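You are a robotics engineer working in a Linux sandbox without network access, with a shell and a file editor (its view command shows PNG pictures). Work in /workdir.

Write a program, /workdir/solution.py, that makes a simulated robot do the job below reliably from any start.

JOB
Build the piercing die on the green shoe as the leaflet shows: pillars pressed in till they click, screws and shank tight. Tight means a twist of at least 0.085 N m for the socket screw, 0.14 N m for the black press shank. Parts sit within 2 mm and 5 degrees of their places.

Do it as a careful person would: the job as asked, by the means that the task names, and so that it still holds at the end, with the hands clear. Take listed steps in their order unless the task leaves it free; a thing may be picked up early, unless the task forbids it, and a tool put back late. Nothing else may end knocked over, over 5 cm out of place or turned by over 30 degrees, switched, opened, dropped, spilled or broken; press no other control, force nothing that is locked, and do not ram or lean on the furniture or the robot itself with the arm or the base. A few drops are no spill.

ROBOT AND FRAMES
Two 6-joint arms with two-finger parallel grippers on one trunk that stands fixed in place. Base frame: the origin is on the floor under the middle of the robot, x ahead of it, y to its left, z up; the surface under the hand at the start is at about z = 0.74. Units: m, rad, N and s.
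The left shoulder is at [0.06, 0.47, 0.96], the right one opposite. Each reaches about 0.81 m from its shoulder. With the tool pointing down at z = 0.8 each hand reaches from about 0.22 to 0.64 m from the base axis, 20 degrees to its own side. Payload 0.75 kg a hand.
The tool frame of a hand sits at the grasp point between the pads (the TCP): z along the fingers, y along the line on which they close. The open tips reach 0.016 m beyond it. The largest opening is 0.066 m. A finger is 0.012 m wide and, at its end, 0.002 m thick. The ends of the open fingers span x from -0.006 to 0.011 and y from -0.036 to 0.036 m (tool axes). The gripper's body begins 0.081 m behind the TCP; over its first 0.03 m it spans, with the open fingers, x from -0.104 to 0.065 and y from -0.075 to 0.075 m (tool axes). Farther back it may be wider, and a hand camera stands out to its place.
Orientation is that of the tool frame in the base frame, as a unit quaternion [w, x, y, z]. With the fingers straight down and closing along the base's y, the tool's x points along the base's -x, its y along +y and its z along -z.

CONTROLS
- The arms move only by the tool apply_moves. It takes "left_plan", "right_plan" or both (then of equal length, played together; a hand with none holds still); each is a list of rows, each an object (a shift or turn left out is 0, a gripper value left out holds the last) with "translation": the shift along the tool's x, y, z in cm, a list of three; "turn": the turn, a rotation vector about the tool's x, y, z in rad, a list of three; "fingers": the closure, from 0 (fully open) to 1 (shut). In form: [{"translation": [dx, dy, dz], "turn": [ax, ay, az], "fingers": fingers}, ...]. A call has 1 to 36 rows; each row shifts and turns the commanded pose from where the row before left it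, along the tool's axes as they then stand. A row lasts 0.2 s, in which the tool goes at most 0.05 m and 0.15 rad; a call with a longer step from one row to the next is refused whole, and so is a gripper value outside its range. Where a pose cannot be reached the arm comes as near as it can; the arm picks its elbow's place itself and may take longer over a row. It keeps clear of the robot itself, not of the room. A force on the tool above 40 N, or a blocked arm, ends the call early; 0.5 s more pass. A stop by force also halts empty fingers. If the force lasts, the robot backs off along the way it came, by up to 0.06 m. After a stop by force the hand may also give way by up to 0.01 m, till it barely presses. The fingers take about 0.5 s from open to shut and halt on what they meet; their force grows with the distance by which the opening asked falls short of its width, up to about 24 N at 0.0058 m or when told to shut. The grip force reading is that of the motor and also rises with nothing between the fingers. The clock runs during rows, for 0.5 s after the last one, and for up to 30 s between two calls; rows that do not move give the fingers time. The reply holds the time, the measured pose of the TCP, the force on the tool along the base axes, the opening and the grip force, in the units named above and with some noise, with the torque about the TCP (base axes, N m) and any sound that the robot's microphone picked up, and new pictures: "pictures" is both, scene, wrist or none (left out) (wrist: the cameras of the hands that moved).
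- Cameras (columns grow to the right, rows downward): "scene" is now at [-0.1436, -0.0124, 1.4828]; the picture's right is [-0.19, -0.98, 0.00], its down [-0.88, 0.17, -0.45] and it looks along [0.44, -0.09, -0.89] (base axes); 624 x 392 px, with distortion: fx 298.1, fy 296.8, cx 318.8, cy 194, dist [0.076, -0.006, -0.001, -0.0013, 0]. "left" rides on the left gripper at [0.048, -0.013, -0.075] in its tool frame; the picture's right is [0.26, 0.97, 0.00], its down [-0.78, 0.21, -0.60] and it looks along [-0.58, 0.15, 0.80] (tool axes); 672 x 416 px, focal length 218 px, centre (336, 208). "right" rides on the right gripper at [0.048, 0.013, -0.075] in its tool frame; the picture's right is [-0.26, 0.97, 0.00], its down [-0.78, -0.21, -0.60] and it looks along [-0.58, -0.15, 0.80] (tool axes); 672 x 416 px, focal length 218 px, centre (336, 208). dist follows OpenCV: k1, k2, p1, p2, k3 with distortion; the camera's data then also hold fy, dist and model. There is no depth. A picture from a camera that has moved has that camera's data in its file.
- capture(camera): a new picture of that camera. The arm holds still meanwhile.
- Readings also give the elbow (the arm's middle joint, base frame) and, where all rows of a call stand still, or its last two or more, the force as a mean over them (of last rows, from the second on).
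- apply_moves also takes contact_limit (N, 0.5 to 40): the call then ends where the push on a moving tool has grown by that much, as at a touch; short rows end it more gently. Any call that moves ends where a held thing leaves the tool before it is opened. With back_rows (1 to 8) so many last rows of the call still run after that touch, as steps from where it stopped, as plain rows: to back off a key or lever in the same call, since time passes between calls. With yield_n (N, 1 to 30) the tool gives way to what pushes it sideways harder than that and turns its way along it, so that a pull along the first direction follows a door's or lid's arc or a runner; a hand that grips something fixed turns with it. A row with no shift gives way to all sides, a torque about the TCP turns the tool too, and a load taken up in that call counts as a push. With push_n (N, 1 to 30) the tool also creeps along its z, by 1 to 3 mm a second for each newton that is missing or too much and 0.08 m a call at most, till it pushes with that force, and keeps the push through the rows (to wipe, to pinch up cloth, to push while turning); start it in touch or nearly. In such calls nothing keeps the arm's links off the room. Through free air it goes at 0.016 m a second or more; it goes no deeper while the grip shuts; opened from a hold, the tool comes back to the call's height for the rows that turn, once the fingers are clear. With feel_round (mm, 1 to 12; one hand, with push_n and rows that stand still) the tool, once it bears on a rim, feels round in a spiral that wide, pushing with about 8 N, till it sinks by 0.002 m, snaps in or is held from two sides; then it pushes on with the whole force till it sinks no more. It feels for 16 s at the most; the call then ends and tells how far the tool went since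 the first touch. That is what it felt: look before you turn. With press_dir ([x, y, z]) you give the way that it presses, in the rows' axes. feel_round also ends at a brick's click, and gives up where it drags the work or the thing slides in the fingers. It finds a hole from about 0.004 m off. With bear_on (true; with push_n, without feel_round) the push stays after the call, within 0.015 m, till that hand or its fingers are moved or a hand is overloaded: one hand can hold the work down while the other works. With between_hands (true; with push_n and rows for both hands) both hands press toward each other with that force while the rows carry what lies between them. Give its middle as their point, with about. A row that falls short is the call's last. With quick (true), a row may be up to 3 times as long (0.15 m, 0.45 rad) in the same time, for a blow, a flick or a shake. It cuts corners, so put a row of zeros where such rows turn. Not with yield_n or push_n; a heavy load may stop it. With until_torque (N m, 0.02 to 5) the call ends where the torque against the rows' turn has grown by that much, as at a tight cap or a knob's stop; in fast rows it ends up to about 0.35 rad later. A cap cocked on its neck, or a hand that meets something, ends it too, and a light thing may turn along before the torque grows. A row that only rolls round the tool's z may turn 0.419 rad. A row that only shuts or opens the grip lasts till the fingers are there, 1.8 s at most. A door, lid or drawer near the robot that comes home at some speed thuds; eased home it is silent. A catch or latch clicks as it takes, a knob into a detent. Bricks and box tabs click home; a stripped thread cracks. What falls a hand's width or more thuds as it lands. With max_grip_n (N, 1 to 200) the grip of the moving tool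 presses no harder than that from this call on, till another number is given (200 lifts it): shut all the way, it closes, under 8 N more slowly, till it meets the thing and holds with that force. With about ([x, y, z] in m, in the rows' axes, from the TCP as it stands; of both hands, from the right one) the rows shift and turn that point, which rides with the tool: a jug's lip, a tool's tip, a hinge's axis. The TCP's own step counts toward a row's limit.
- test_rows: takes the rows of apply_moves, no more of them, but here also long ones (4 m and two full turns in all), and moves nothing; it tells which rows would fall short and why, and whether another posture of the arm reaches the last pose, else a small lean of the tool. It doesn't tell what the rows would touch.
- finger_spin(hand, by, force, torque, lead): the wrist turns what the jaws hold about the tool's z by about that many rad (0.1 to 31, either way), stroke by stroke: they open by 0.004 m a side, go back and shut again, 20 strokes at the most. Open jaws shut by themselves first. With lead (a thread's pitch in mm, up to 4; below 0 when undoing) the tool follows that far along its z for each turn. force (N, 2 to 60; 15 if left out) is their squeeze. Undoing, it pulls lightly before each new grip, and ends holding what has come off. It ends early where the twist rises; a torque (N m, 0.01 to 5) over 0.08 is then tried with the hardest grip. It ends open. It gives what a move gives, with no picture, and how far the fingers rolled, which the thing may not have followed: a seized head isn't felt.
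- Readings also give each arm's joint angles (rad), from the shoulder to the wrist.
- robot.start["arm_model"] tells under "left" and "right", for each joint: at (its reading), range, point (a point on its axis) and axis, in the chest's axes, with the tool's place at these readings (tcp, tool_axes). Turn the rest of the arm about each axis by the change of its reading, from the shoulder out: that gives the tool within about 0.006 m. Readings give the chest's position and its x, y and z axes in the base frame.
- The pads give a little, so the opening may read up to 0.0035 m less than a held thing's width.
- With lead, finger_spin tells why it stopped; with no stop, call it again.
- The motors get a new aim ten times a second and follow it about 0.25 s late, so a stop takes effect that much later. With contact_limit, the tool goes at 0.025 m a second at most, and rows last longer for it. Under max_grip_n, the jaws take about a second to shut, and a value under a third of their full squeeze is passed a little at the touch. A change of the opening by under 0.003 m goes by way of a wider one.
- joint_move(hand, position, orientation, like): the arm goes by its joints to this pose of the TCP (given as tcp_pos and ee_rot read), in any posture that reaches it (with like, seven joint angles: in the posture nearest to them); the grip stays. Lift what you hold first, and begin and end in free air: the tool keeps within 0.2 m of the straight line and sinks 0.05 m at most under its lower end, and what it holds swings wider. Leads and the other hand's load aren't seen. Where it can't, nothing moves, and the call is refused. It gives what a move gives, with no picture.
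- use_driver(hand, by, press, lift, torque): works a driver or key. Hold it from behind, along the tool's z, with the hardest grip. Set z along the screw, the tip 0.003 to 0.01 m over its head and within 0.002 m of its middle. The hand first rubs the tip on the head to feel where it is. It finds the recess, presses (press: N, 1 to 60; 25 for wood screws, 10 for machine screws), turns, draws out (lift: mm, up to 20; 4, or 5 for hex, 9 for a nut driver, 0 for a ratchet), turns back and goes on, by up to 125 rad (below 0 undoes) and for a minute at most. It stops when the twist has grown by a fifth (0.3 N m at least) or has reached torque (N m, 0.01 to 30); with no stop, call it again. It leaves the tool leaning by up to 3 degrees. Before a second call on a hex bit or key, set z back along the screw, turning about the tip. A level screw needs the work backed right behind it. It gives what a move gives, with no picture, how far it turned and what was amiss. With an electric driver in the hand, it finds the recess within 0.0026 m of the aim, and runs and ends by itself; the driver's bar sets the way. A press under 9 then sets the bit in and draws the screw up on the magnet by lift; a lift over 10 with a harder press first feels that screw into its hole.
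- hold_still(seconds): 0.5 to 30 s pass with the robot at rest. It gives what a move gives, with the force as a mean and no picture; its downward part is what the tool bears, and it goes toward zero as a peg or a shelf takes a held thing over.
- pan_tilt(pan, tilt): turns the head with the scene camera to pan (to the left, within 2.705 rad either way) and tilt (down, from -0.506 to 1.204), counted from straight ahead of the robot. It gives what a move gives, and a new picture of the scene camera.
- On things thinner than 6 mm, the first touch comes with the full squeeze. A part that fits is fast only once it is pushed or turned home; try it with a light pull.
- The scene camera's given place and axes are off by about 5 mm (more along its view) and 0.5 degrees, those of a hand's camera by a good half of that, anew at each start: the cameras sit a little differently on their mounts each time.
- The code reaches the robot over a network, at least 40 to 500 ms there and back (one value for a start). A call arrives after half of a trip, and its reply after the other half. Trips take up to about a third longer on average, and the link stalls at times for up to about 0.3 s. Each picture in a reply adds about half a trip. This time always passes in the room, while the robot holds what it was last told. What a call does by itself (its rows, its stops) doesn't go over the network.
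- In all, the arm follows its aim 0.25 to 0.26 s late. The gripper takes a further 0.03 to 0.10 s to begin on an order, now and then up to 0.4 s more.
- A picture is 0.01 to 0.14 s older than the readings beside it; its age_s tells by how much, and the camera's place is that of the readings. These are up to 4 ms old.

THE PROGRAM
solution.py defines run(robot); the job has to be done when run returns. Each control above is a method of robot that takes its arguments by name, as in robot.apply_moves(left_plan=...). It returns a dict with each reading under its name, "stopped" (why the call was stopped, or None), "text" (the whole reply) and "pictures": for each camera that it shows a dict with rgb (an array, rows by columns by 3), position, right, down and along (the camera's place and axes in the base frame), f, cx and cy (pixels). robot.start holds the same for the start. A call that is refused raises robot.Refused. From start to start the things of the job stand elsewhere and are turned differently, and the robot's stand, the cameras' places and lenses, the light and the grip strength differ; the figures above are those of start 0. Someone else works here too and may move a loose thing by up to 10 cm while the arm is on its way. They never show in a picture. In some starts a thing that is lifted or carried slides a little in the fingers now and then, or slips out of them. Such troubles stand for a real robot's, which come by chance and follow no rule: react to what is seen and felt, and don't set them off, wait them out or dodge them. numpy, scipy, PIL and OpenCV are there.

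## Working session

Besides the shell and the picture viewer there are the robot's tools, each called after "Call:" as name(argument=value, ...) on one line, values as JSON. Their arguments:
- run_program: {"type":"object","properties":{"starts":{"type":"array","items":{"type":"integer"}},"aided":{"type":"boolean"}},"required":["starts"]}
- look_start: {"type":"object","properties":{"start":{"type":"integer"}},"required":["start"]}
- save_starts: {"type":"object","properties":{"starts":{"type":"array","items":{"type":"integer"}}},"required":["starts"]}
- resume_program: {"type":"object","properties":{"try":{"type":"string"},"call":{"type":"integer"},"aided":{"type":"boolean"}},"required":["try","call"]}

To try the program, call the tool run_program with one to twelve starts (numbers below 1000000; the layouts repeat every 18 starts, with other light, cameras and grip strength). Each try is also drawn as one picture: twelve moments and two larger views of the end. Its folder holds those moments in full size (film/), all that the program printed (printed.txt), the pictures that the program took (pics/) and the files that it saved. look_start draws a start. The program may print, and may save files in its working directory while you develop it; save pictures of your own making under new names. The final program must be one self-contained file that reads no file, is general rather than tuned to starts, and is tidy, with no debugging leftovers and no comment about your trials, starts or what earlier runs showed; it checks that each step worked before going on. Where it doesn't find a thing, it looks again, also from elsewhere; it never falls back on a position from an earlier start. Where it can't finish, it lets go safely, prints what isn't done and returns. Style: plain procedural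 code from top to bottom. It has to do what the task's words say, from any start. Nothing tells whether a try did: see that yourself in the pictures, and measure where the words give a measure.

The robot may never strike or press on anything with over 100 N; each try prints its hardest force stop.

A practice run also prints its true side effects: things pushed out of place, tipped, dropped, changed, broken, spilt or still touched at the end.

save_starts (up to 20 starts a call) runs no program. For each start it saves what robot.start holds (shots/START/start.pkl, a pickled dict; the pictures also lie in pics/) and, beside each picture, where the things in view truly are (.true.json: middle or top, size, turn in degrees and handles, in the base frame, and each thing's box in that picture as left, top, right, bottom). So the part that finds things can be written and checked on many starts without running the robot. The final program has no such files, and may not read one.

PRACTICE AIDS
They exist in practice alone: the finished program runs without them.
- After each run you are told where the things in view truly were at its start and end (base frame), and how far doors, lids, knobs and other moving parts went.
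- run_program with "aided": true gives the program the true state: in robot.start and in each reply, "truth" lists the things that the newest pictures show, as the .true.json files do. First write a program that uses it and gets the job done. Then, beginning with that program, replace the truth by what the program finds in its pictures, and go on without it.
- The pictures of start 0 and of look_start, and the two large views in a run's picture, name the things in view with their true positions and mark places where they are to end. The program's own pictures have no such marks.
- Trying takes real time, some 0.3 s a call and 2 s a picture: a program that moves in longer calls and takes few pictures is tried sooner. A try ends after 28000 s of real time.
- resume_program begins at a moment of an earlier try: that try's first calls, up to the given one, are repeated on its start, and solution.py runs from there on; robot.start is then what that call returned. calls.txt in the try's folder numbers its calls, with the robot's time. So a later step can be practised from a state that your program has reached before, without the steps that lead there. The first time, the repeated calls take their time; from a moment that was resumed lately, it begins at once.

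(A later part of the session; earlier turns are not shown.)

```bash
cd /workdir && cat src/a_head.py src/b_arm.py src/c_parts.py
```

```text
"""Build the piercing die on the green shoe, in the order of its leaflet."""
import cv2
import numpy as np
from scipy.spatial.transform import Rotation

cv2.setNumThreads(1)
MM = 1e-3
DEG = np.pi / 180
TABLE = 0.74
HANDS = ("left", "right")
SIDE = {"left": 1, "right": -1}

link = {}       # the robot
arms = {}       # per hand: readings, servo lag, calibration and the part it holds
things = {}     # everything found on the table, by name


class Trouble(Exception):
    """A step did not work."""


class Missing(Trouble):
    """A part is not where the map has it."""


# ---------------------------------------------------------------- poses

def pose(position=(0, 0, 0), turn=(0, 0, 0)):
    """A 4x4 pose from a position and a rotation vector."""
    T = np.eye(4)
    T[:3, :3] = cv2.Rodrigues(np.array(turn, float))[0]
    T[:3, 3] = position
    return T


def turn_of(R):
    """The rotation vector of a pose or rotation matrix, exact for small turns."""
    axis = np.array([R[2, 1] - R[1, 2], R[0, 2] - R[2, 0], R[1, 0] - R[0, 1]]) / 2
    sine = np.linalg.norm(axis)
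    return axis * np.arctan2(sine, (np.trace(R[:3, :3]) - 1) / 2) / max(sine, 1e-12)


def twist(T):
    return np.r_[T[:3, 3], turn_of(T)]


def nudge(d):
    return pose(d[:3], d[3:])


def inv(T):
    out = np.eye(4)
    out[:3, :3] = T[:3, :3].T
    out[:3, 3] = -T[:3, :3].T @ T[:3, 3]
    return out


def carry(T, points):
    return np.asarray(points) @ T[:3, :3].T + T[:3, 3]


def about_z(angle, position=(0, 0, 0)):
    c, s = np.cos(angle), np.sin(angle)
    return np.array([[c, -s, 0, position[0]], [s, c, 0, position[1]], [0, 0, 1, position[2]], [0, 0, 0, 1.0]])


def about_y(angle, position=(0, 0, 0)):
    c, s = np.cos(angle), np.sin(angle)
    return np.array([[c, 0, s, position[0]], [0, 1, 0, position[1]], [-s, 0, c, position[2]], [0, 0, 0, 1.0]])


def raised(T, height):
    return about_z(0, (0, 0, height)) @ T


def heading(T):
    return np.arctan2(T[1, 0], T[0, 0])


def tool_pose(position, yaw, lean):
    """Fingers down, leaning toward the direction yaw; with a lean above 0 the camera is underneath."""
    return about_z(yaw, position) @ about_y(np.pi - lean)


# ---------------------------------------------------------------- the arms

SHOULDER = {hand: np.array([0.06, 0.47 * SIDE[hand], 0.96]) for hand in HANDS}
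UPPER_ARM = np.array([0.05955, 0, 0.3])
FOREARM, HAND_LENGTH = 0.3, 0.1997
REACH = 0.589
JOINT_LOW = np.array([-2.9, -1.7, 0.1, -2.2, 0.18, -2.99])
JOINT_HIGH = np.array([2.9, 1.215, 3.0, 2.2, 2.1, 2.99])
PACE = np.array([0.075, 0.05, 0.06, 0.13, 0.13, 0.14])
OPEN = 0.066


def forward(hand, q):
    """The tool's pose at joint angles q, and its Jacobian."""
    s = -SIDE[hand]
    base = about_z(s * q[0], SHOULDER[hand])
    upper = base @ about_y(q[1])
    fore = upper @ about_y(q[2], UPPER_ARM)
    roll = fore @ about_z(s * q[3], (0, 0, FOREARM))
    bend = roll @ about_y(q[4])
    tool = bend @ about_z(s * q[5], (0, 0, HAND_LENGTH))
    axes = np.array([s * base[:3, 2], upper[:3, 1], fore[:3, 1], s * roll[:3, 2], bend[:3, 1], s * tool[:3, 2]])
    levers = tool[:3, 3] - np.array([link[:3, 3] for link in (base, upper, fore, roll, bend, tool)])
    return tool, np.vstack([np.cross(axes, levers).T, axes.T])


def wrist_of(hand, T):
    return T[:3, 3] - HAND_LENGTH * T[:3, 2] - SHOULDER[hand]


def bearing(hand, point):
    return np.arctan2(point[1] - SHOULDER[hand][1], point[0] - SHOULDER[hand][0])


def inverse(hand, T):
    """The joint readings at which the tool truly is at T, or as near as the arm reaches."""
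    s, wrist = -SIDE[hand], wrist_of(hand, T)
    upper, kink = np.linalg.norm(UPPER_ARM), np.arctan2(UPPER_ARM[0], UPPER_ARM[2])
    far = min(np.linalg.norm(wrist), REACH + 0.004)
    elbow = np.arccos(np.clip((far ** 2 - upper ** 2 - FOREARM ** 2) / (2 * upper * FOREARM), -1, 1))
    swing = np.arctan2(wrist[1], wrist[0])
    lift = (np.arctan2(np.hypot(*wrist[:2]), wrist[2]) - kink
            - np.arctan2(FOREARM * np.sin(elbow), upper + FOREARM * np.cos(elbow)))
    M = (about_z(swing) @ about_y(lift + elbow + kink))[:3, :3].T @ T[:3, :3]
    return np.array([s * swing, lift, elbow + kink, s * np.arctan2(M[1, 2], M[0, 2]),
                     np.arccos(np.clip(M[2, 2], -1, 1)), s * np.arctan2(M[2, 1], -M[2, 0])]) - arms[hand]["offset"]


def strain(hand, T):
    """How awkward a pose is for an arm; infinite where it cannot take it."""
    far = np.linalg.norm(wrist_of(hand, T))
    if far > REACH:
        return np.inf
    q = inverse(hand, T)
    if (q < JOINT_LOW).any() or (q > JOINT_HIGH).any():
        return np.inf
    beyond = np.maximum([(far - 0.55) / 0.03, (q[1] - 1.1) / 0.08, (0.7 - q[4]) / 0.25], 0)
    return beyond @ beyond + 0.3 * (q[3] / min(q[4], 1)) ** 2 + 0.1 * q[5] ** 2


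def tool_now(hand):
    return forward(hand, arms[hand]["q"] + arms[hand]["offset"])[0]


def take_readings(reply):
    """Keep a reply's readings; the fine TCP reading sharpens the coarse joint angles."""
    for hand in HANDS:
        q = np.delete(reply[hand + "_joint angles"], 2)
        T, J = forward(hand, q)
        J = J[:3]
        q += J.T @ np.linalg.solve(J @ J.T + 0.004 * np.eye(3), reply[hand + "_tcp_pos"] - T[:3, 3])
        arms[hand].update(q=q, opening=reply[hand + "_opening"])
        if arms[hand]["held"]:
            things[arms[hand]["held"]]["T"] = tool_now(hand) @ arms[hand]["grip"]


def friction_band(hand, q):
    """Middle and half width of the band by which each joint trails its command."""
    T = forward(hand, q)[0]
    weight = 2.3 * np.sin(q[1] + 0.2) + 11.4 * np.hypot(*wrist_of(hand, T)[:2])
    held = arms[hand]["held"]
    load = things[held]["mass"] * 9.81 * np.hypot(*(T[:2, 3] - SHOULDER[hand][:2])) if held else 0.0
    middle = np.array([0, -3.6 * weight - 5.2 * load, -3.0 - 2.3 * load, 0, -1.0, 0])
    half = np.array([2.8, 9.5 + 1.5 * weight + 2.0 * load, 7.0, 2.8, 3.8, 3.2])
    return middle * 1e-3, half * 1e-3


def rows_between(A, B):
    step = twist(inv(A) @ B)
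    if abs(step[:5]).max() < 1e-6 and abs(step[5]) < 0.419:
        return [{"turn": [0, 0, float(step[5])]}]
    count = int(max(np.linalg.norm(step[:3]) / 0.048, np.linalg.norm(step[3:]) / 0.145)) + 1
    shifts = [pose(turn=-step[3:] * k / count)[:3, :3] @ step[:3] * 100 / count for k in range(count)]
    return [{"translation": shift.tolist(), "turn": (step[3:] / count).tolist()} for shift in shifts]


def commands_for(hand, path, relax, rub):
    """Joint commands that lead each joint by its friction band, so that the readings follow the path."""
    arm = arms[hand]
    middle, half = friction_band(hand, arm["q"])
    lead = np.clip((arm["lag"] - middle) / half, -1, 1)
    last, run, commands = arm["q"].copy(), np.zeros(6), []
    for q in path:
        step = np.where(abs(q - last) > 0.0006, q - last, 0)
        run = np.where(step * run < 0, step, run + step)
        lead = np.where(step != 0, np.sign(step), lead)
        last += step
        middle, half = friction_band(hand, q)
        commands.append(q + middle + lead * half + np.sign(step) * rub * np.array([0, 0, 0, 8, 5, 10]) * 1e-3)
    if relax:
        commands += [commands[-1], path[-1] + middle]
    return commands, run, middle + (not relax) * lead * half


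def follow(paths, relax=False, touching=False, rub=0.0, fingers=None, **options):
    """Move one or both arms along paths of joint readings. Returns the last reply."""
    plans, ends = {}, {}
    for hand, path in paths.items():
        commands, run, lag = commands_for(hand, path, relax, rub)
        poses = [forward(hand, q)[0] for q in [arms[hand]["q"] + arms[hand]["lag"]] + commands]
        plans[hand] = [row for A, B in zip(poses, poses[1:]) for row in rows_between(A, B)]
        ends[hand] = commands[-1], run, lag
        if fingers is not None:
            plans[hand].insert(0, {"fingers": float(np.clip(1 - fingers / OPEN, 0, 1))})
    count = max(len(plan) for plan in plans.values())
    before = {hand: arms[hand]["q"] + arms[hand]["lag"] for hand in HANDS}
    for first in range(0, count, 36):
        rows = {hand + "_plan": (plan + [{}] * count)[first:min(first + 36, count)] for hand, plan in plans.items()}
        reply = link["robot"].apply_moves(**rows, **options)
        reply["cut"] = bool(reply["stopped"]) or "out of reach" in reply["text"]
        if reply["cut"]:
            break
    take_readings(reply)
    for hand, arm in arms.items():
        if arm["held"] and ("snap" in reply["text"] or "click" in reply["text"]):
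            things[arm["held"]]["clicked"] = True
        if hand not in paths:
            arm["lag"] = before[hand] - arm["q"]
        elif reply["cut"]:
            arm["lag"] = friction_band(hand, arm["q"])[0]
        else:
            command, run, lag = ends[hand]
            arm["lag"] = command - arm["q"]
            if not touching:
                arm["lag"] += np.clip(abs(run) / 0.05, 0, 0.8) * np.clip(lag - arm["lag"], -0.015, 0.015)
    for arm in arms.values():
        if arm["held"] and arm["opening"] < 0.003:
            name, arm["held"] = arm["held"], None
            raise Missing(name + " slipped out of the fingers")
    return reply


def paced(postures, pace=1.0):
    """Rows along a line of postures that start and end gently, so that no joint falls behind the others."""
    way = np.r_[0, np.cumsum((abs(np.diff(postures, axis=0)) / PACE).max(1) + 1e-9)] / pace
    count = max(1, int(np.ceil(way[-1] + 3 if way[-1] > 4 else 4 * np.sqrt(way[-1]) - 1)))
    steps = np.minimum(np.minimum(np.arange(count) + 1, count - np.arange(count)), 4)
    at = np.cumsum(steps) / steps.sum() * way[-1]
    return list(np.transpose([np.interp(at, way, joint) for joint in np.transpose(postures)]))


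def straight(hand, A, B, pace=1.0):
    """Joint readings along the straight line from tool pose A to tool pose B."""
    d = twist(inv(A) @ B)
    return paced([inverse(hand, A @ nudge(d * share)) for share in np.linspace(0, 1, 9)], pace)


def move(hand, T, pace=0.6, **options):
    return follow({hand: straight(hand, tool_now(hand), T, pace)}, **options)


def reset_command(hand, T):
    """Go to T by the joints, after which the arm's command is known exactly. Returns whether the robot did so."""
    q = inverse(hand, T)
    q += friction_band(hand, q)[0]
    command = forward(hand, q)[0]
    x, y, z, w = Rotation.from_matrix(command[:3, :3]).as_quat()
    try:
        take_readings(link["robot"].joint_move(hand=hand, position=command[:3, 3].tolist(), orientation=[w, x, y, z],
                                               like=np.insert(q, 2, 0).tolist()))
    except link["robot"].Refused:
        return False
    arms[hand]["lag"] = q - arms[hand]["q"]
    return True


# ---------------------------------------------------------------- the parts

def slab(size, colour, holes=(), mass=0.0):
    """A flat thing: its size and holes (x, y, radius) in mm; the origin is under its middle."""
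    size = np.array(size) * MM
    corners = np.array([(x, y, z) for x in (-0.5, 0.5) for y in (-0.5, 0.5) for z in (0, 1)]) * size
    return dict(size=size, holes=np.reshape(holes, (-1, 3)) * MM, hull=corners, colour=colour, mass=mass)


def turned(sections, colour, mass=0.0, tip=0.0):
    """A round thing: its sections (radius, from, to) in mm above its foot; lying, its head end is tip degrees up."""
    sections = np.array(sections) * MM
    radius, length = sections[:, 0].max(), sections[:, 2].max()
    hull = [(r * np.cos(a), r * np.sin(a), z) for r, *ends in sections for z in ends for a in np.arange(8) * np.pi / 4]
    return dict(sections=sections, size=np.array([2 * radius, 2 * radius, length]), hull=np.array(hull),
                colour=colour, mass=mass, tip=tip * DEG)


def drilled(places, radius):
    return [(x, y, radius) for x, y in places]


PILLAR_HOLES = [(-83, 0), (83, 0)]
PUNCH_HOLES = [(-49.5, 0), (-16.5, 0), (16.5, 0), (49.5, 0)]
SCREW_HOLES = [(-57, 21), (57, -21)]
DOWELS = [(-57, -21), (57, 21)]
KINDS = {
    "shoe": slab((208, 96, 22), "green", drilled(PILLAR_HOLES, 8) + drilled(SCREW_HOLES, 2.9)),
    "die plate": slab((132, 56, 11), "steel", drilled(SCREW_HOLES + DOWELS, 3.2) + drilled(PUNCH_HOLES, 2.7), 0.6),
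    "stripper": slab((132, 56, 10), "steel", drilled(SCREW_HOLES + DOWELS, 3.2) + drilled(PUNCH_HOLES, 2.9), 0.55),
    "punch plate": slab((198, 42, 10), "steel", drilled(PILLAR_HOLES, 8.45) + drilled(PUNCH_HOLES, 4.45), 0.5),
    "blue plate": slab((198, 42, 10), "blue", drilled(PILLAR_HOLES, 8.4) + [(0, 0, 6)], 0.5),
    "screw": turned([(2.2, 0, 0.8), (2.9, 0.8, 28), (5, 28, 33.7)], "dark", 0.01, 4),
    "pillar": turned([(8, 0, 105), (12, 16.5, 20.5), (6.3, 105, 110)], "steel", 0.17, -2.6),
    "spring": turned([(13, 0, 46)], "red", 0.04),
    "punch": turned([(1.8, 0, 1), (2.5, 1, 21), (4, 21, 44), (6.3, 44, 54)], "steel", 0.02, 5),
    "shank": turned([(6, 0, 9.5), (12.5, 9.5, 49.5)], "dark", 0.14),
    "dowel": turned([(3, 0, 22)], "steel"),
    "rack": slab((250, 34, 40), "wood"),
    "short rest": slab((92, 160, 20), "wood"),
    "long rest": slab((148, 160, 20), "wood"),
    "block": slab((150, 36, 26), "wood", [(-55, 0, 3.3), (-15, 0, 3.3), (40, 0, 6.3)]),
    "post": slab((33, 33, 60), "wood"),
    "key": turned([(3, 0, 22), (7, 22, 34)], "dark"),
    "handle": slab((62, 25, 26), "orange"),
    "leaflet": slab((430, 20, 300), "white"),
    "base": slab((360, 1400, 150), None),
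}


def kind_of(name):
    return name.rstrip(" 1234")


def add_thing(name, T):
    things[name] = dict(KINDS[kind_of(name)], T=T)


def seat_at(x, y, z):
    return pose(np.array([x, y, z]) * MM)


def join_die(name, seat):
    """From now on this thing moves with the shoe."""
    things[name].update(seat=seat, T=things["shoe"]["T"] @ seat)


def die():
    """The shoe and all that sits on it, as one thing."""
    return dict(T=things["shoe"]["T"], members=[thing for thing in things.values() if "seat" in thing])


def on_die(T):
    """A pose given on the die, in the base frame."""
    return things["shoe"]["T"] @ T


def move_die(T):
    level = about_z(heading(T), (*T[:2, 3], TABLE))
    for thing in die()["members"]:
        thing["T"] = level @ thing["seat"]


def centre_of(thing):
    return carry(thing["T"], (0, 0, thing["size"][2] / 2))


def lying(thing, middle, yaw):
    """The pose of a round thing that lies on the table with its head toward yaw."""
    T = about_z(yaw, (*middle, 0)) @ about_y(np.pi / 2 - thing["tip"]) @ pose((0, 0, -thing["size"][2] / 2))
    return raised(T, TABLE - carry(T, thing["hull"])[:, 2].min())


def distance(thing, points):
    """About how far points are from a thing's surface; below 0 inside it."""
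    p = carry(inv(thing["T"]), points)
    if "sections" not in thing:
        return (abs(p - thing["size"] * [0, 0, 0.5]) - thing["size"] / 2).max(-1)
    out, z = np.hypot(p[..., 0], p[..., 1]), p[..., 2]
    return np.min([np.maximum(out - radius, np.maximum(low - z, z - high)) for radius, low, high in thing["sections"]], 0)
```

```bash
cd /workdir && cat src/d_see.py
```

```text
# ---------------------------------------------------------------- seeing

CAMERA = {"left": pose((0.048, -0.013, -0.075), np.array([-31.13, -23.96, 72.4]) * DEG),
          "right": pose((0.048, 0.013, -0.075), np.array([-25.67, -33.38, 100.8]) * DEG)}
FINGER = np.array([(-5, 0, 16), (3, 8, 14), (8, 0, 16), (11, 33, -26), (8, 4, -23), (-30, 7, -53), (20, 14, -42),
                   (7, 42, -19), (6, 9, -41), (25, 31, -44), (29, 10, -70), (22, 25, -71), (-28, 31, -72)]) * MM
random = np.random.default_rng(0)


def camera_of(view):
    arm = arms[view["hand"]]
    return forward(view["hand"], view["q"] + arm["offset"])[0] @ arm["mount"]


def project(view, points):
    """Pixels of points given in the camera's frame."""
    return points[..., :2] / np.maximum(points[..., 2:], 1e-3) * view["f"] + view["centre"]


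def free_pixels(view, margin=2):
    """Where the picture is not covered by the hand's own fingers."""
    free = np.ones(view["rgb"].shape[:2], np.uint8)
    for side in (-1, 1):
        finger = (FINGER + [0, view["opening"] / 2, 0]) * [1, side, 1]
        corners = project(view, carry(inv(arms[view["hand"]]["mount"]), finger)).clip(-3000, 3000)
        for piece in (corners[:6], corners[4:]):
            cv2.fillConvexPoly(free, cv2.convexHull(piece.round().astype(np.int32)), 0)
    free[370:] = 0
    return cv2.erode(free, np.ones((2 * margin + 1,) * 2, np.uint8))


def ground_points(view, pixels, height):
    """Where the rays through pixels meet a level plane."""
    T = camera_of(view)
    rays = np.c_[(pixels - view["centre"]) / view["f"], np.ones(len(pixels))] @ T[:3, :3].T
    return T[:2, 3] + rays[:, :2] * (height - T[2, 3]) / np.minimum(rays[:, 2:], -1e-3)


def colour_map(view, colour):
    """How much each pixel has a colour (0 to 1), judged against the table in the same picture."""
    light = np.log(cv2.GaussianBlur(view["rgb"], (0, 0), 0.7).astype(np.float32) + 6)
    rows, columns = np.nonzero(free_pixels(view)[::8, ::8])
    x, y = ground_points(view, np.c_[columns, rows] * 8.0, TABLE).T
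    table = light[::8, ::8][rows, columns][(x > 0.2) & (x < 0.7) & (abs(y) < 0.48)]
    table = table[(abs(table[:, 0] - table[:, 1]) < 0.25) & (table[:, 1] - table[:, 2] > 0.08)]
    if len(table) > 50:
        view["table"] = np.median(table, axis=0)
    red, green, blue = cv2.split(light - view["table"].astype(np.float32))
    warm, cool = red - green, blue - green

    def above(value, limit, width):
        return np.clip((value - limit) / width + 0.5, 0, 1)

    if colour == "green":
        return above(-warm, 0.3, 0.2) * above(-cool, -0.42, 0.1)
    if colour == "blue":
        return above(cool, 0.55, 0.2)
    if colour == "red":
        return above(warm, 0.55, 0.2) * above(cool, -0.05, 0.15)
    if colour == "orange":
        return above(warm, 0.45, 0.2) * above(-cool, 0.2, 0.15)
    if colour == "wood":
        return above(warm, 0.13, 0.1) * above(-warm, -0.5, 0.1)
    if colour == "white":
        return above(green, 0.2, 0.15) * above(cool, 0.08, 0.08)
    if colour == "dark":
        return above(-green, 0.25, 0.3) * above(cool, 0.08, 0.1) * above(-abs(warm), -0.22, 0.1)
    if colour == "table":
        return above(-abs(cool), -0.1, 0.06) * above(-abs(warm), -0.11, 0.06)
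    return above(cool, 0.11, 0.1) * above(-abs(warm), -0.17, 0.08)


def hides(thing, points, eye):
    """Which points a thing hides from the eye; both are given in the thing's frame."""
    rays = eye - points
    rays[abs(rays) < 1e-9] = 1e-9
    start = 1.2 * MM / np.linalg.norm(rays, axis=1)
    if "sections" not in thing:
        high = thing["size"] * [0.5, 0.5, 1] - 0.05 * MM
        a, b = (np.r_[-high[:2], 0.05 * MM] - points) / rays, (high - points) / rays
        return np.maximum(np.minimum(a, b).max(1), start) < np.minimum(np.maximum(a, b).min(1), 1)
    nearest = -(points[:, :2] * rays[:, :2]).sum(1) / (rays[:, :2] ** 2).sum(1)
    hidden = np.zeros(len(points), bool)
    for radius, low, high in thing["sections"]:
        a, b = (low - points[:, 2]) / rays[:, 2], (high - points[:, 2]) / rays[:, 2]
        first, last = np.maximum(np.minimum(a, b), start), np.minimum(np.maximum(a, b), 1)
        spot = points[:, :2] + np.clip(nearest, first, last)[:, None] * rays[:, :2]
        hidden |= (first < last) & (np.hypot(*spot.T) < radius - 0.05 * MM)
    return hidden


def outline(thing, eye, spacing):
    """Points on the edges that a thing shows to the eye, with the edges' directions."""
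    def line(a, b):
        length = np.linalg.norm(np.subtract(b, a))
        count = int(length / spacing) + 1
        along = np.subtract(b, a) / length
        return a + np.outer((np.arange(count) + 0.5) * length / count, along), np.tile(along, (count, 1))

    def ring(x, y, z, radius):
        count = max(10, int(8 * radius / spacing))
        angle = np.arange(count) * 2 * np.pi / count
        c, s = np.cos(angle), np.sin(angle)
        return np.c_[x + radius * c, y + radius * s, z + 0 * c], np.c_[-s, c, 0 * c]

    members = thing.get("members", [dict(thing, seat=np.eye(4))])
    if "members" in thing:
        edges = []
        for member in members:
            points, directions = outline(member, carry(inv(member["seat"]), eye), spacing)
            edges.append((carry(member["seat"], points), directions @ member["seat"][:3, :3].T))
    elif "sections" in thing:
        edges = []
        for radius, low, high in thing["sections"]:
            edges += [ring(0, 0, z, radius) for z in (low, high)]
            spread = np.arccos(min(1, radius / (np.hypot(*eye[:2]) + 1e-9)))
            for angle in np.arctan2(eye[1], eye[0]) + np.array([-spread, spread]):
                x, y = radius * np.cos(angle), radius * np.sin(angle)
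                edges.append(line((x, y, low), (x, y, high)))
    else:
        x, y, top = thing["size"] * [0.5, 0.5, 1]
        corners = [(-x, -y), (x, -y), (x, y), (-x, y)]
        edges = [line((*corners[k - 1], z), (*corners[k], z)) for k in range(4) for z in (0, top)]
        edges += [ring(hx, hy, top, radius) for hx, hy, radius in thing["holes"]]
    points, directions = np.vstack([e[0] for e in edges]), np.vstack([e[1] for e in edges])
    for member in members:
        back = inv(member["seat"])
        shown = ~hides(member, carry(back, points), carry(back, eye))
        points, directions = points[shown], directions[shown]
    return points, directions


def visible_edges(view, thing, T, free):
    """A thing's edge pixels if it stood at T (camera frame), their normals, and how they shift with its pose."""
    eye = inv(T)[:3, 3]
    points, directions = outline(thing, eye, 3 * np.linalg.norm(eye) / view["f"])
    seen = carry(T, points)
    pixels = project(view, seen)
    keep = (seen[:, 2] > 0.02) & (pixels > 3).all(1) & (pixels < np.array(free.shape[::-1]) - 4).all(1)
    keep[keep] = free[tuple(pixels[keep, ::-1].round().astype(int).T)] > 0
    camera = camera_of(view)
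    for other in things.values():
        if keep.any() and not any(other is member for member in thing.get("members", [thing])):
            back = inv(other["T"]) @ camera
            keep[keep] = ~hides(other, carry(back, seen[keep]), back[:3, 3])
    points, directions, seen, pixels = points[keep], directions[keep], seen[keep], pixels[keep]
    shift = np.zeros((len(points), 2, 3))
    shift[:, 0, 0] = shift[:, 1, 1] = 1
    shift[:, :, 2] = -seen[:, :2] / seen[:, 2:]
    shift = (shift * view["f"] / seen[:, 2:, None]) @ T[:3, :3]
    along = np.einsum("nij,nj->ni", shift, directions)
    normals = along[:, ::-1] * [1, -1] / (np.linalg.norm(along, axis=1, keepdims=True) + 1e-9)
    return pixels, normals, np.concatenate([shift, np.cross(points[:, None], shift)], axis=2)


def gradients(view):
    smooth = cv2.GaussianBlur(np.sqrt(view["rgb"].astype(np.float32) / 255 + 0.02), (0, 0), 0.7)
    return cv2.Sobel(smooth, cv2.CV_32F, 1, 0) / 8, cv2.Sobel(smooth, cv2.CV_32F, 0, 1) / 8


def search_edges(slopes, free, pixels, normals, shift, spread):
    """The pose step, within its likely spread, that lays the most edge points on edges running their way."""
    steps = random.multivariate_normal(np.zeros(6), 1.5 * spread, 1200, method="eigh")
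    flat = shift.reshape(-1, 6).T
    margin = abs(steps[:100] @ flat).max() + 8
    low = np.maximum(pixels.min(0) - margin, 0).astype(int)
    window = np.s_[low[1]:int(pixels[:, 1].max() + margin), low[0]:int(pixels[:, 0].max() + margin)]
    gx, gy = slopes[0][window], slopes[1][window]
    xx, yy, xy = ((a * b) @ np.ones(3, np.float32) for a, b in ((gx, gx), (gy, gy), (gx, gy)))
    maps = []
    for angle in np.arange(8) * np.pi / 8:
        c, s = float(np.cos(angle)), float(np.sin(angle))
        across = c * c * xx + s * s * yy + 2 * c * s * xy
        maps.append(across / (4 * (xx + yy) - 3 * across + 0.012 ** 2) * free[window])
    facing = np.round(np.arctan2(normals[:, 1], normals[:, 0]) * 8 / np.pi).astype(int) % 8
    stiffness, sway = np.linalg.inv(spread), flat @ flat.T / len(pixels)
    for blur, scatters in ((7, (4, 2.5)), (3, (2, 1.2)), (1, (0.8, 0.5))):
        if blur > margin - 6:
            continue
        disc = cv2.getStructuringElement(cv2.MORPH_ELLIPSE, (blur, blur))
        wide = np.array([cv2.GaussianBlur(cv2.dilate(m, disc), (0, 0), 0.3 + 0.35 * blur) for m in maps])
        for scatter in scatters:
            at = np.rint(pixels - low + (steps @ flat).reshape(len(steps), -1, 2)).astype(np.int32)
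            score = wide[facing, at[..., 1].clip(0, wide.shape[1] - 1), at[..., 0].clip(0, wide.shape[2] - 1)].mean(1)
            best = steps[np.argsort(0.004 * ((steps @ stiffness) * steps).sum(1) - score)[:25]]
            near = np.linalg.inv(stiffness + 4 * sway / scatter ** 2)
            steps = np.vstack([best, np.repeat(best, 16, 0) + random.multivariate_normal(np.zeros(6), near, 400, method="eigh")])
    return steps[0]


def nearest_edges(slopes, pixels, normals, reach):
    """How far along its normal each point is from an edge, and how strong that edge is."""
    offsets = np.arange(-reach, reach + 0.01, 0.5)
    profile = 0
    for aside in (-1, 0, 1):
        at = (pixels + aside * normals[:, ::-1] * [-1, 1])[:, None] + offsets[:, None] * normals[:, None]
        for axis in (0, 1):
            profile = profile + cv2.remap(slopes[axis], at.astype(np.float32), None, cv2.INTER_CUBIC) * normals[:, None, axis:axis + 1]
    profile = np.linalg.norm(profile, axis=2) / 3
    middle = profile[:, 1:-1]
    peaks = (middle >= profile[:, :-2]) * (middle > profile[:, 2:]) * np.sqrt(middle) * np.exp(-1.4 * (offsets[1:-1] / reach) ** 2)
    index, rows = peaks.argmax(1) + 1, np.arange(len(pixels))
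    before, peak, after = (profile[rows, index + k] for k in (-1, 0, 1))
    fine = np.clip(0.25 * (before - after) / np.minimum(before - 2 * peak + after, -1e-9), -0.5, 0.5)
    return offsets[index] + fine, peak * (peaks.max(1) > 0)


def fit(view, thing, spread, guess=None):
    """Lay a thing's edges on a picture. spread is the covariance of its pose, in its own frame.

    Returns its pose, the share of its edges that were found, their number and the information gained."""
    camera, free = camera_of(view), free_pixels(view)
    guess = thing["T"] if guess is None else guess
    start, step = inv(camera) @ guess, np.zeros(6)
    nothing = dict(T=guess, score=0.0, count=0)
    pixels, normals, shift = visible_edges(view, thing, start, free)
    if len(pixels) < 12:
        return nothing
    slopes, stiffness = gradients(view), np.linalg.inv(spread)
    if np.einsum("nij,jk,nik->n", shift, spread, shift).mean() > 1.2 ** 2:
        thin = slice(None, None, len(pixels) // 200 + 1)
        step = search_edges(slopes, free, pixels[thin], normals[thin], shift[thin], spread)
    for reach, scale in ((4, 1.5), (3, 1.0), (2.5, 0.6), (2.5, 0.5)):
        pixels, normals, shift = visible_edges(view, thing, start @ nudge(step), free)
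        if len(pixels) < 12:
            return nothing
        offsets, strength = nearest_edges(slopes, pixels, normals, reach)
        A, change = np.einsum("ni,nij->nj", normals, shift), np.zeros(6)
        for _ in range(4):
            weight = strength ** 2 / (strength ** 2 + 0.012 ** 2) / (1 + ((offsets - A @ change) / scale) ** 2) ** 2
            information = A.T @ (weight[:, None] * A)
            change = np.linalg.solve(information + stiffness, A.T @ (weight * offsets) - stiffness @ step)
        step = twist(nudge(step) @ nudge(change))
    found = strength ** 2 / (strength ** 2 + 0.008 ** 2) / (1 + (offsets - A @ change) ** 4)
    return dict(T=guess @ nudge(step), score=found.mean(), count=len(pixels), information=information)


def spread_of(shift, height, tilt, yaw, T=np.eye(4)):
    """A pose covariance in the frame T, from deviations on the table in mm and degrees."""
    R = np.kron(np.eye(2), T[:3, :3])
    return R.T @ np.diag(np.array([shift * MM, shift * MM, height * MM, tilt * DEG, tilt * DEG, yaw * DEG]) ** 2) @ R


def locate(views, thing, T, spread, count=3):
    """Fit a thing in the views that show most of it. Returns its pose and the share of its edges found."""
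    shown = [len(visible_edges(view, thing, inv(camera_of(view)) @ T, free_pixels(view))[0]) for view in views]
    scores = []
    for index in np.argsort(shown)[::-1][:count]:
        result = fit(views[index], thing, spread, T)
        if result["count"]:
            scores.append(result["score"])
        if result["score"] > 0.45:
            T = result["T"]
            spread = np.linalg.inv(np.linalg.inv(spread) + 0.3 * result["information"]) + spread_of(0.5, 0.3, 0.1, 0.1)
    return T, np.mean(scores) if scores else 0.0
```

```bash
cd /workdir && cat src/e_map.py
```

```text
# ---------------------------------------------------------------- calibration and the map of the table

CELL, CORNER, CELLS = 0.0025, np.array([0.15, -0.65]), (280, 520)
LEAFLET_LEAN = 25 * DEG
PLATES = ("die plate", "stripper", "punch plate", "blue plate")
SMALL_PARTS = (["spring 1", "spring 2"], ["shank"], ["screw 1", "screw 2"])
RACK = {"pillar 1": (-100, 23.5), "pillar 2": (-45, 23.5),
        "punch 1": (0, 10), "punch 2": (36, 10), "punch 3": (72, 10), "punch 4": (108, 10)}
table_top = {}


def calibrate(sightings):
    """Find the joints' offsets, the cameras' seats and the slabs' places that best explain the sightings."""
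    names = sorted({name for _, name, _, _ in sightings})
    prior = np.array([1.0, 0.5, 0.5, 2.5, 2.5, 3.0] * np.array(DEG)).tolist() + [3 * MM] * 3 + [0.3 * DEG] * 3
    for round_ in range(8):
        H = np.diag(np.r_[np.tile(prior, 2) ** -2.0, np.ones(3 * len(names))])
        state = [np.r_[arms[hand]["offset"], twist(inv(CAMERA[hand]) @ arms[hand]["mount"])] for hand in HANDS]
        g = -H @ np.r_[np.concatenate(state), np.zeros(3 * len(names))]
        for view, name, seen, information in sightings:
            hand, T = view["hand"], things[name]["T"]
            tool, J = forward(hand, view["q"] + arms[hand]["offset"])
            camera = tool @ arms[hand]["mount"]
            A = np.zeros((6, len(g)))
            first = 12 * HANDS.index(hand)
            for column, origin, motion in ((first, tool, J), (first + 6, camera, np.kron(np.eye(2), camera[:3, :3]))):
                slide = motion[:3] + np.cross(motion[3:].T, T[:3, 3] - origin[:3, 3]).T
                A[:, column:column + 6] = -np.vstack([T[:3, :3].T @ slide, T[:3, :3].T @ motion[3:]])
            A[[0, 1, 5], 24 + 3 * names.index(name) + np.arange(3)] = 1
            error = twist(inv(T) @ camera @ seen)
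            W = np.linalg.inv(np.linalg.inv(information + np.eye(6)) + spread_of(0.25, 0.25, 0.08, 0.08))
            if round_ > 2:
                W /= 1 + error @ W @ error / 12
            H += A.T @ W @ A
            g += A.T @ W @ error
        step = np.linalg.solve(H, g)
        for hand, d in zip(HANDS, step[:24].reshape(2, 12)):
            arms[hand]["offset"] = arms[hand]["offset"] + d[:6]
            arms[hand]["mount"] = arms[hand]["mount"] @ nudge(d[6:])
        for name, (x, y, yaw) in zip(names, step[24:].reshape(-1, 3)):
            things[name]["T"] = things[name]["T"] @ about_z(yaw, (x, y, 0))
    return np.linalg.inv(H)


def sighting(view, name, spread, guess=None):
    result = fit(view, things[name], spread, guess)
    if result["score"] > 0.55 and result["count"] > 40:
        return [(view, name, inv(camera_of(view)) @ result["T"], result["information"])]
    return []


def shoe_guess(view):
    """The shoe's pose from its green patch, where a picture shows the whole of it."""
    green = (colour_map(view, "green") > 0.5).astype(np.uint8) * free_pixels(view, 12)
    contours = cv2.findContours(green, cv2.RETR_EXTERNAL, cv2.CHAIN_APPROX_NONE)[0]
    for contour in sorted(contours, key=cv2.contourArea, reverse=True)[:2]:
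        rim = ground_points(view, contour[:, 0].astype(float), TABLE + 0.016)
        middle, (length, width), angle = cv2.minAreaRect(rim.astype(np.float32))
        if width > length:
            length, width, angle = width, length, angle + 90
        if 0.19 < length < 0.25 and 0.085 < width < 0.13:
            return about_z((angle % 180 - 180) * DEG, (*middle, TABLE))
    return None


def open_pixels(view, colour):
    """Where the picture shows neither the fingers nor anything that has been found."""
    free, back = free_pixels(view), inv(camera_of(view))
    for name, thing in things.items():
        if name == "leaflet" and colour != "steel":
            continue
        corners = carry(back @ thing["T"], thing["hull"])
        behind = corners[:, 2] < 0.01
        a, b = corners[~behind][:, None], corners[behind][None]
        cuts = a + (b - a) * (a[..., 2:] - 0.01) / (a[..., 2:] - b[..., 2:])
        corners = np.vstack([corners[~behind], cuts.reshape(-1, 3)])
        if len(corners):
            hull = cv2.convexHull(project(view, corners).round().astype(np.int32))
            cv2.fillConvexPoly(free, hull, 0)
            cv2.polylines(free, [hull], True, 0, 3)
    return free


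def sifted(views, colour):
    """The views with two more layers: where they show this colour, and where they show anything not yet found."""
    masks = [open_pixels(view, colour) * np.uint8(255) for view in views]
    return [dict(view, layers=cv2.merge([(colour_map(view, colour) * mask).astype(np.uint8), mask]))
            for view, mask in zip(views, masks)]


def ground_map(views, heights):
    """How much each cell of the table has the sifted colour at these heights, as a mean over the views that see it."""
    x, y = np.meshgrid(np.arange(CELLS[0], dtype=np.float32), np.arange(CELLS[1], dtype=np.float32))
    total, weights = np.zeros_like(x), np.full_like(x, 500.0)
    for view in views:
        lens = np.array([[view["f"], 0, view["centre"][0]], [0, view["f"], view["centre"][1]], [0, 0, 1]])
        for height in heights:
            H = lens @ inv(camera_of(view))[:3] @ [[CELL, 0, CORNER[0]], [0, CELL, CORNER[1]], [0, 0, height], [0, 0, 1]]
            found, seen = cv2.split(cv2.warpPerspective(view["layers"], H, CELLS, flags=cv2.INTER_LINEAR | cv2.WARP_INVERSE_MAP))
            depth = float(H[2, 0]) * x + float(H[2, 1]) * y + float(H[2, 2])
            weight = (depth > 0.04) / (depth ** 2 + 0.15 ** 2) / len(heights)
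            total += weight * found
            weights += weight * seen
    return total / weights


def cover(views, thing, T):
    """By how many pixels a round thing at T covers more of the sifted colour than of anything else."""
    total = 0
    for view in views:
        corners, shape = carry(inv(camera_of(view)) @ T, thing["hull"]), np.zeros(view["rgb"].shape[:2], np.uint8)
        if corners[:, 2].min() > 0.04:
            for section in project(view, corners).reshape(-1, 16, 2):
                cv2.fillConvexPoly(shape, cv2.convexHull((section * 8).astype(np.int32)), 1, shift=3)
            total += view["layers"][shape > 0].sum(0) @ [1, -0.5] / 255
    return total


def patches(layer, length, width, row=(0,)):
    """Where on the table a patch of this size, or a row of them, stands out of a ground map: middles and directions."""
    span = length + np.ptp(row)
    cells = int(np.hypot(span, width) / 2 / CELL) + 6
    x, y = np.meshgrid(*[np.arange(-cells, cells + 1) * CELL] * 2)
    best, direction = np.zeros_like(layer), np.zeros_like(layer)
    for yaw in np.linspace(-np.pi, 0, 1 if span == width else int(min(45, 300 * span + 6)), endpoint=False):
        c, s = np.cos(yaw), np.sin(yaw)
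        along = np.min([abs(c * x + s * y - at) for at in row], 0)
        beyond = np.maximum(along - length / 2, abs(c * y - s * x) - width / 2)
        inside, ring = beyond < 0, (beyond > 0.002) & (beyond < 0.01)
        contrast = cv2.filter2D(layer, -1, inside / inside.sum() - ring / ring.sum())
        direction[contrast > best] = yaw
        best = np.maximum(best, contrast)
    found, least = [], 0.12
    while len(found) < 6:
        _, contrast, _, (column, row) = cv2.minMaxLoc(best)
        if contrast < least:
            break
        middle = CORNER + CELL * np.array([column, row])
        if on_table(middle, 0.01):
            found.append((middle, float(direction[row, column])))
            least = max(least, 0.55 * contrast)
        cv2.circle(best, (column, row), int(max(span / 2, 0.018) / CELL), 0, -1)
    return found


def on_table(point, margin=0.0):
    """Whether a point lies on the table, and not behind the leaflet."""
    along, behind, _ = carry(inv(things["leaflet"]["T"]), (*point[:2], TABLE))
    inside = cv2.pointPolygonTest(table_top["rim"], (float(point[0]), float(point[1])), True)
    return inside > margin and (behind < -margin or abs(along) > 0.21)


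def candidates(views, kind, way, floor):
    """Poses in which the pictures show a kind of thing "upright", "lying" or "upside down", with their scores."""
    thing = KINDS[kind]
    length, width, height = thing["size"]

    def located(T, yaw, count=3):
        return locate(views, thing, T, spread_of(2 + 15 * length, 0.7, 0.3, yaw, T), count)

    if "sections" not in thing:
        return [located(about_z(yaw, (*middle, floor)), 2.5)
                for middle, yaw in patches(ground_map(views, [floor + height]), length, width)]
    if way == "lying":
        return [max((located(raised(lying(thing, middle, yaw + turn), floor - TABLE), 6, 6) for turn in (0, np.pi)),
                    key=lambda entry: cover(views, thing, entry[0]))
                for middle, yaw in patches(ground_map(views, [floor + width / 2]), height, 0.7 * width)]
    layer = ground_map(views, floor + height * np.array([0.35, 0.65, 0.9]))
    flip = about_y(np.pi, (0, 0, height)) if way == "upside down" and len(thing["sections"]) > 1 else np.eye(4)
    return [located(pose((*middle, floor)) @ flip, 0.01) for middle, _ in patches(layer, 0.7 * width, 0.7 * width)]


def find(views, names, floor=TABLE):
    """Put those of the named things, all of one shape, on the map that are not on it yet."""
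    kind, found = kind_of(names[0]), []
    missing = [name for name in names if name not in things]
    views = sifted(views, KINDS[kind]["colour"])
    for way, enough in (("upright", 0.62), ("lying", 0.62), ("upside down", 0.54)):
        if missing and (way == "upright" or "sections" in KINDS[kind]):
            found = sorted(found + candidates(views, kind, way, floor), key=lambda entry: -entry[1])
        for T, score in found:
            middle = centre_of(dict(KINDS[kind], T=T))
            if missing and score > enough and all(distance(other, middle) > 0.003 for other in things.values()):
                add_thing(missing.pop(0), T)
    if missing:
        raise Trouble("not seen: " + ", ".join(missing))


def brightness(views, T):
    """How bright the top of a plate is against the table."""
    values = []
    for view in views:
        spot = carry(inv(camera_of(view)) @ T, (0, 0.014, 0.01))
        column, row = project(view, spot).round().astype(int)
        if 0 <= row < view["rgb"].shape[0] and 0 <= column < view["rgb"].shape[1] and free_pixels(view)[row, column]:
            values.append(np.log(view["rgb"][row, column, 1] + 6.0) - view["table"][1])
    return np.median(values)


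def leaflet_pose(views):
    """The leaflet leans back from the long near edge of the white patch behind the shoe."""
    white = (ground_map(sifted(views, "white"), [TABLE + 0.002]) > 0.6).astype(np.uint8)
    shoe = np.round((things["shoe"]["T"][:2, 3] - CORNER) / CELL).astype(int)
    behind = np.zeros_like(white)
    behind[max(shoe[1] - 130, 0):shoe[1] + 130, shoe[0] + 30:] = 1
    contours = cv2.findContours(cv2.morphologyEx(white * behind, cv2.MORPH_OPEN, np.ones((9, 3))),
                                cv2.RETR_EXTERNAL, cv2.CHAIN_APPROX_NONE)[0]
    rim = [contour for contour in contours if len(contour) > 40]
    if not rim:
        raise Trouble("the leaflet was not seen")
    rim = CORNER + CELL * cv2.approxPolyDP(cv2.convexHull(np.vstack(rim)), 2, True)[:, 0]
    a, b = min(zip(rim, np.roll(rim, 1, 0)), key=lambda edge: -(edge[0] - edge[1])[1] ** 2 + (edge[0] + edge[1])[0] / 2)
    yaw = np.arctan((a - b)[0] / (b - a)[1]) - np.pi / 2
    return about_z(yaw, (*(a + b) / 2, TABLE)) @ pose(turn=(-LEAFLET_LEAN, 0, 0)) @ pose((0, 0.008, 0))


def calibrate_on(views, names, spread):
    sightings = [entry for view in views for name in names for entry in sighting(view, name, spread)]
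    calibrate(sightings)
    move_die(things["shoe"]["T"])


def map_shoe(views):
    """Find the shoe and get a first calibration from it."""
    sightings = []
    for view in views:
        guess = shoe_guess(view)
        if guess is not None:
            add_thing("shoe", guess)
            sightings += sighting(view, "shoe", spread_of(6, 8, 3, 2))
    if len({view["hand"] for view, *_ in sightings}) < 2 or len(sightings) < 5:
        raise Trouble("the shoe was not seen")
    calibrate(sightings)
    join_die("shoe", np.eye(4))
    for number, (x, y) in enumerate(DOWELS, 1):
        add_thing(f"dowel {number}", np.eye(4))
        join_die(f"dowel {number}", seat_at(x, y, 22))
    calibrate_on(views, ["shoe"], spread_of(2, 2, 0.7, 0.7))


def map_table(views):
    add_thing("leaflet", leaflet_pose(views))
    bare = cv2.morphologyEx((ground_map(sifted(views, "table"), [TABLE]) > 0.6).astype(np.uint8), cv2.MORPH_OPEN, np.ones((7, 7)))
    rim = max(cv2.findContours(bare, cv2.RETR_EXTERNAL, cv2.CHAIN_APPROX_NONE)[0], key=cv2.contourArea)
    rim = CORNER + CELL * cv2.convexHull(rim)
    rim[..., 0] = np.minimum(rim[..., 0], things["leaflet"]["T"][0, 3] + 0.08)
    table_top["rim"] = rim.astype(np.float32)


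def map_plates(views):
    """Find the four plates on their rests and finish the calibration with them."""
    for names in (["blue plate"], ["punch plate"], ["die plate", "stripper"]):
        find(views, names, TABLE + 0.02)
    poses = sorted((things[name]["T"] for name in ("stripper", "die plate")), key=lambda T: brightness(views, T))
    things["stripper"]["T"], things["die plate"]["T"] = poses
    for name in PLATES:
        things[name]["T"] = about_z(heading(things[name]["T"]), (*things[name]["T"][:2, 3], TABLE + 0.02))
    for spread in (spread_of(3, 2, 0.7, 1), spread_of(1, 1, 0.4, 0.4)):
        calibrate_on(views, ("shoe",) + PLATES, spread)
    for rest, pair in (("short rest", PLATES[:2]), ("long rest", PLATES[2:])):
        A, B = (things[name]["T"] for name in pair)
        add_thing(rest, about_z(heading(A), (*(A + B)[:2, 3] / 2, TABLE)))
        things[pair[0]]["home"], things[pair[1]]["home"] = A, B


def map_rack(views):
    """Find the rack, with its pillars and punches, by the row of the punches' heads."""
    seats = {"rack": np.eye(4)} | {name: seat_at(along, 0, height) for name, (along, height) in RACK.items()}
    rack = dict(members=[dict(KINDS[kind_of(name)], seat=seat) for name, seat in seats.items()])
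    heads = ground_map(sifted(views, "steel"), [TABLE + 0.063])
    for middle, yaw in patches(heads, 0.011, 0.011, (-0.054, -0.018, 0.018, 0.054)):
        guesses = [about_z(yaw + turn, (*middle, TABLE)) @ seat_at(-54, 0, 0) for turn in (0, np.pi)]
        T, score = max((locate(views, rack, T, spread_of(3, 0.5, 0.2, 2)) for T in guesses), key=lambda entry: entry[1])
        if score > 0.54:
            for name, seat in seats.items():
                add_thing(name, about_z(heading(T), (*T[:2, 3], TABLE)) @ seat)
                things[name]["home"] = things[name]["T"]
            return
    raise Trouble("the rack was not seen")


def map_block(views):
    """Find the hex key by its handle, and the block that runs from its foot."""
    handles = patches(ground_map(sifted(views, "orange"), [TABLE + 0.114]), 0.06, 0.02)
    if not handles:
        raise Trouble("the hex key was not seen")
    bare = ground_map(sifted(views, "table"), [TABLE + 0.02])
    spots = [[(x, y, 0) for x in np.linspace(-0.07, 0.06, 27) for y in (-aside, aside)] for aside in (0.008, 0.03)]

    def contrast(T):
        cells = np.clip((carry(T, spots)[..., :2] - CORNER) / CELL + 0.5, 0, np.array(CELLS) - 1).astype(int)
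        inside, beside = bare[cells[..., 1], cells[..., 0]]
        return beside.mean() - inside.mean()

    middle, yaw = handles[0]
    T = max((about_z(way, (*middle, TABLE)) @ seat_at(-107, 0, 0) for way in np.arange(0, 2 * np.pi, 0.03)), key=contrast)
    add_thing("block", locate(views, KINDS["block"], T, spread_of(4, 0.5, 0.2, 3))[0])
    add_thing("post", things["block"]["T"] @ seat_at(107, 0, 0))
    add_thing("key", things["post"]["T"] @ seat_at(0, 0, 60))
    add_thing("handle", about_z(yaw, carry(things["post"]["T"], (0, 0, 0.094))))


def map_small_parts(views):
    for names in SMALL_PARTS:
        find(views, names)
```

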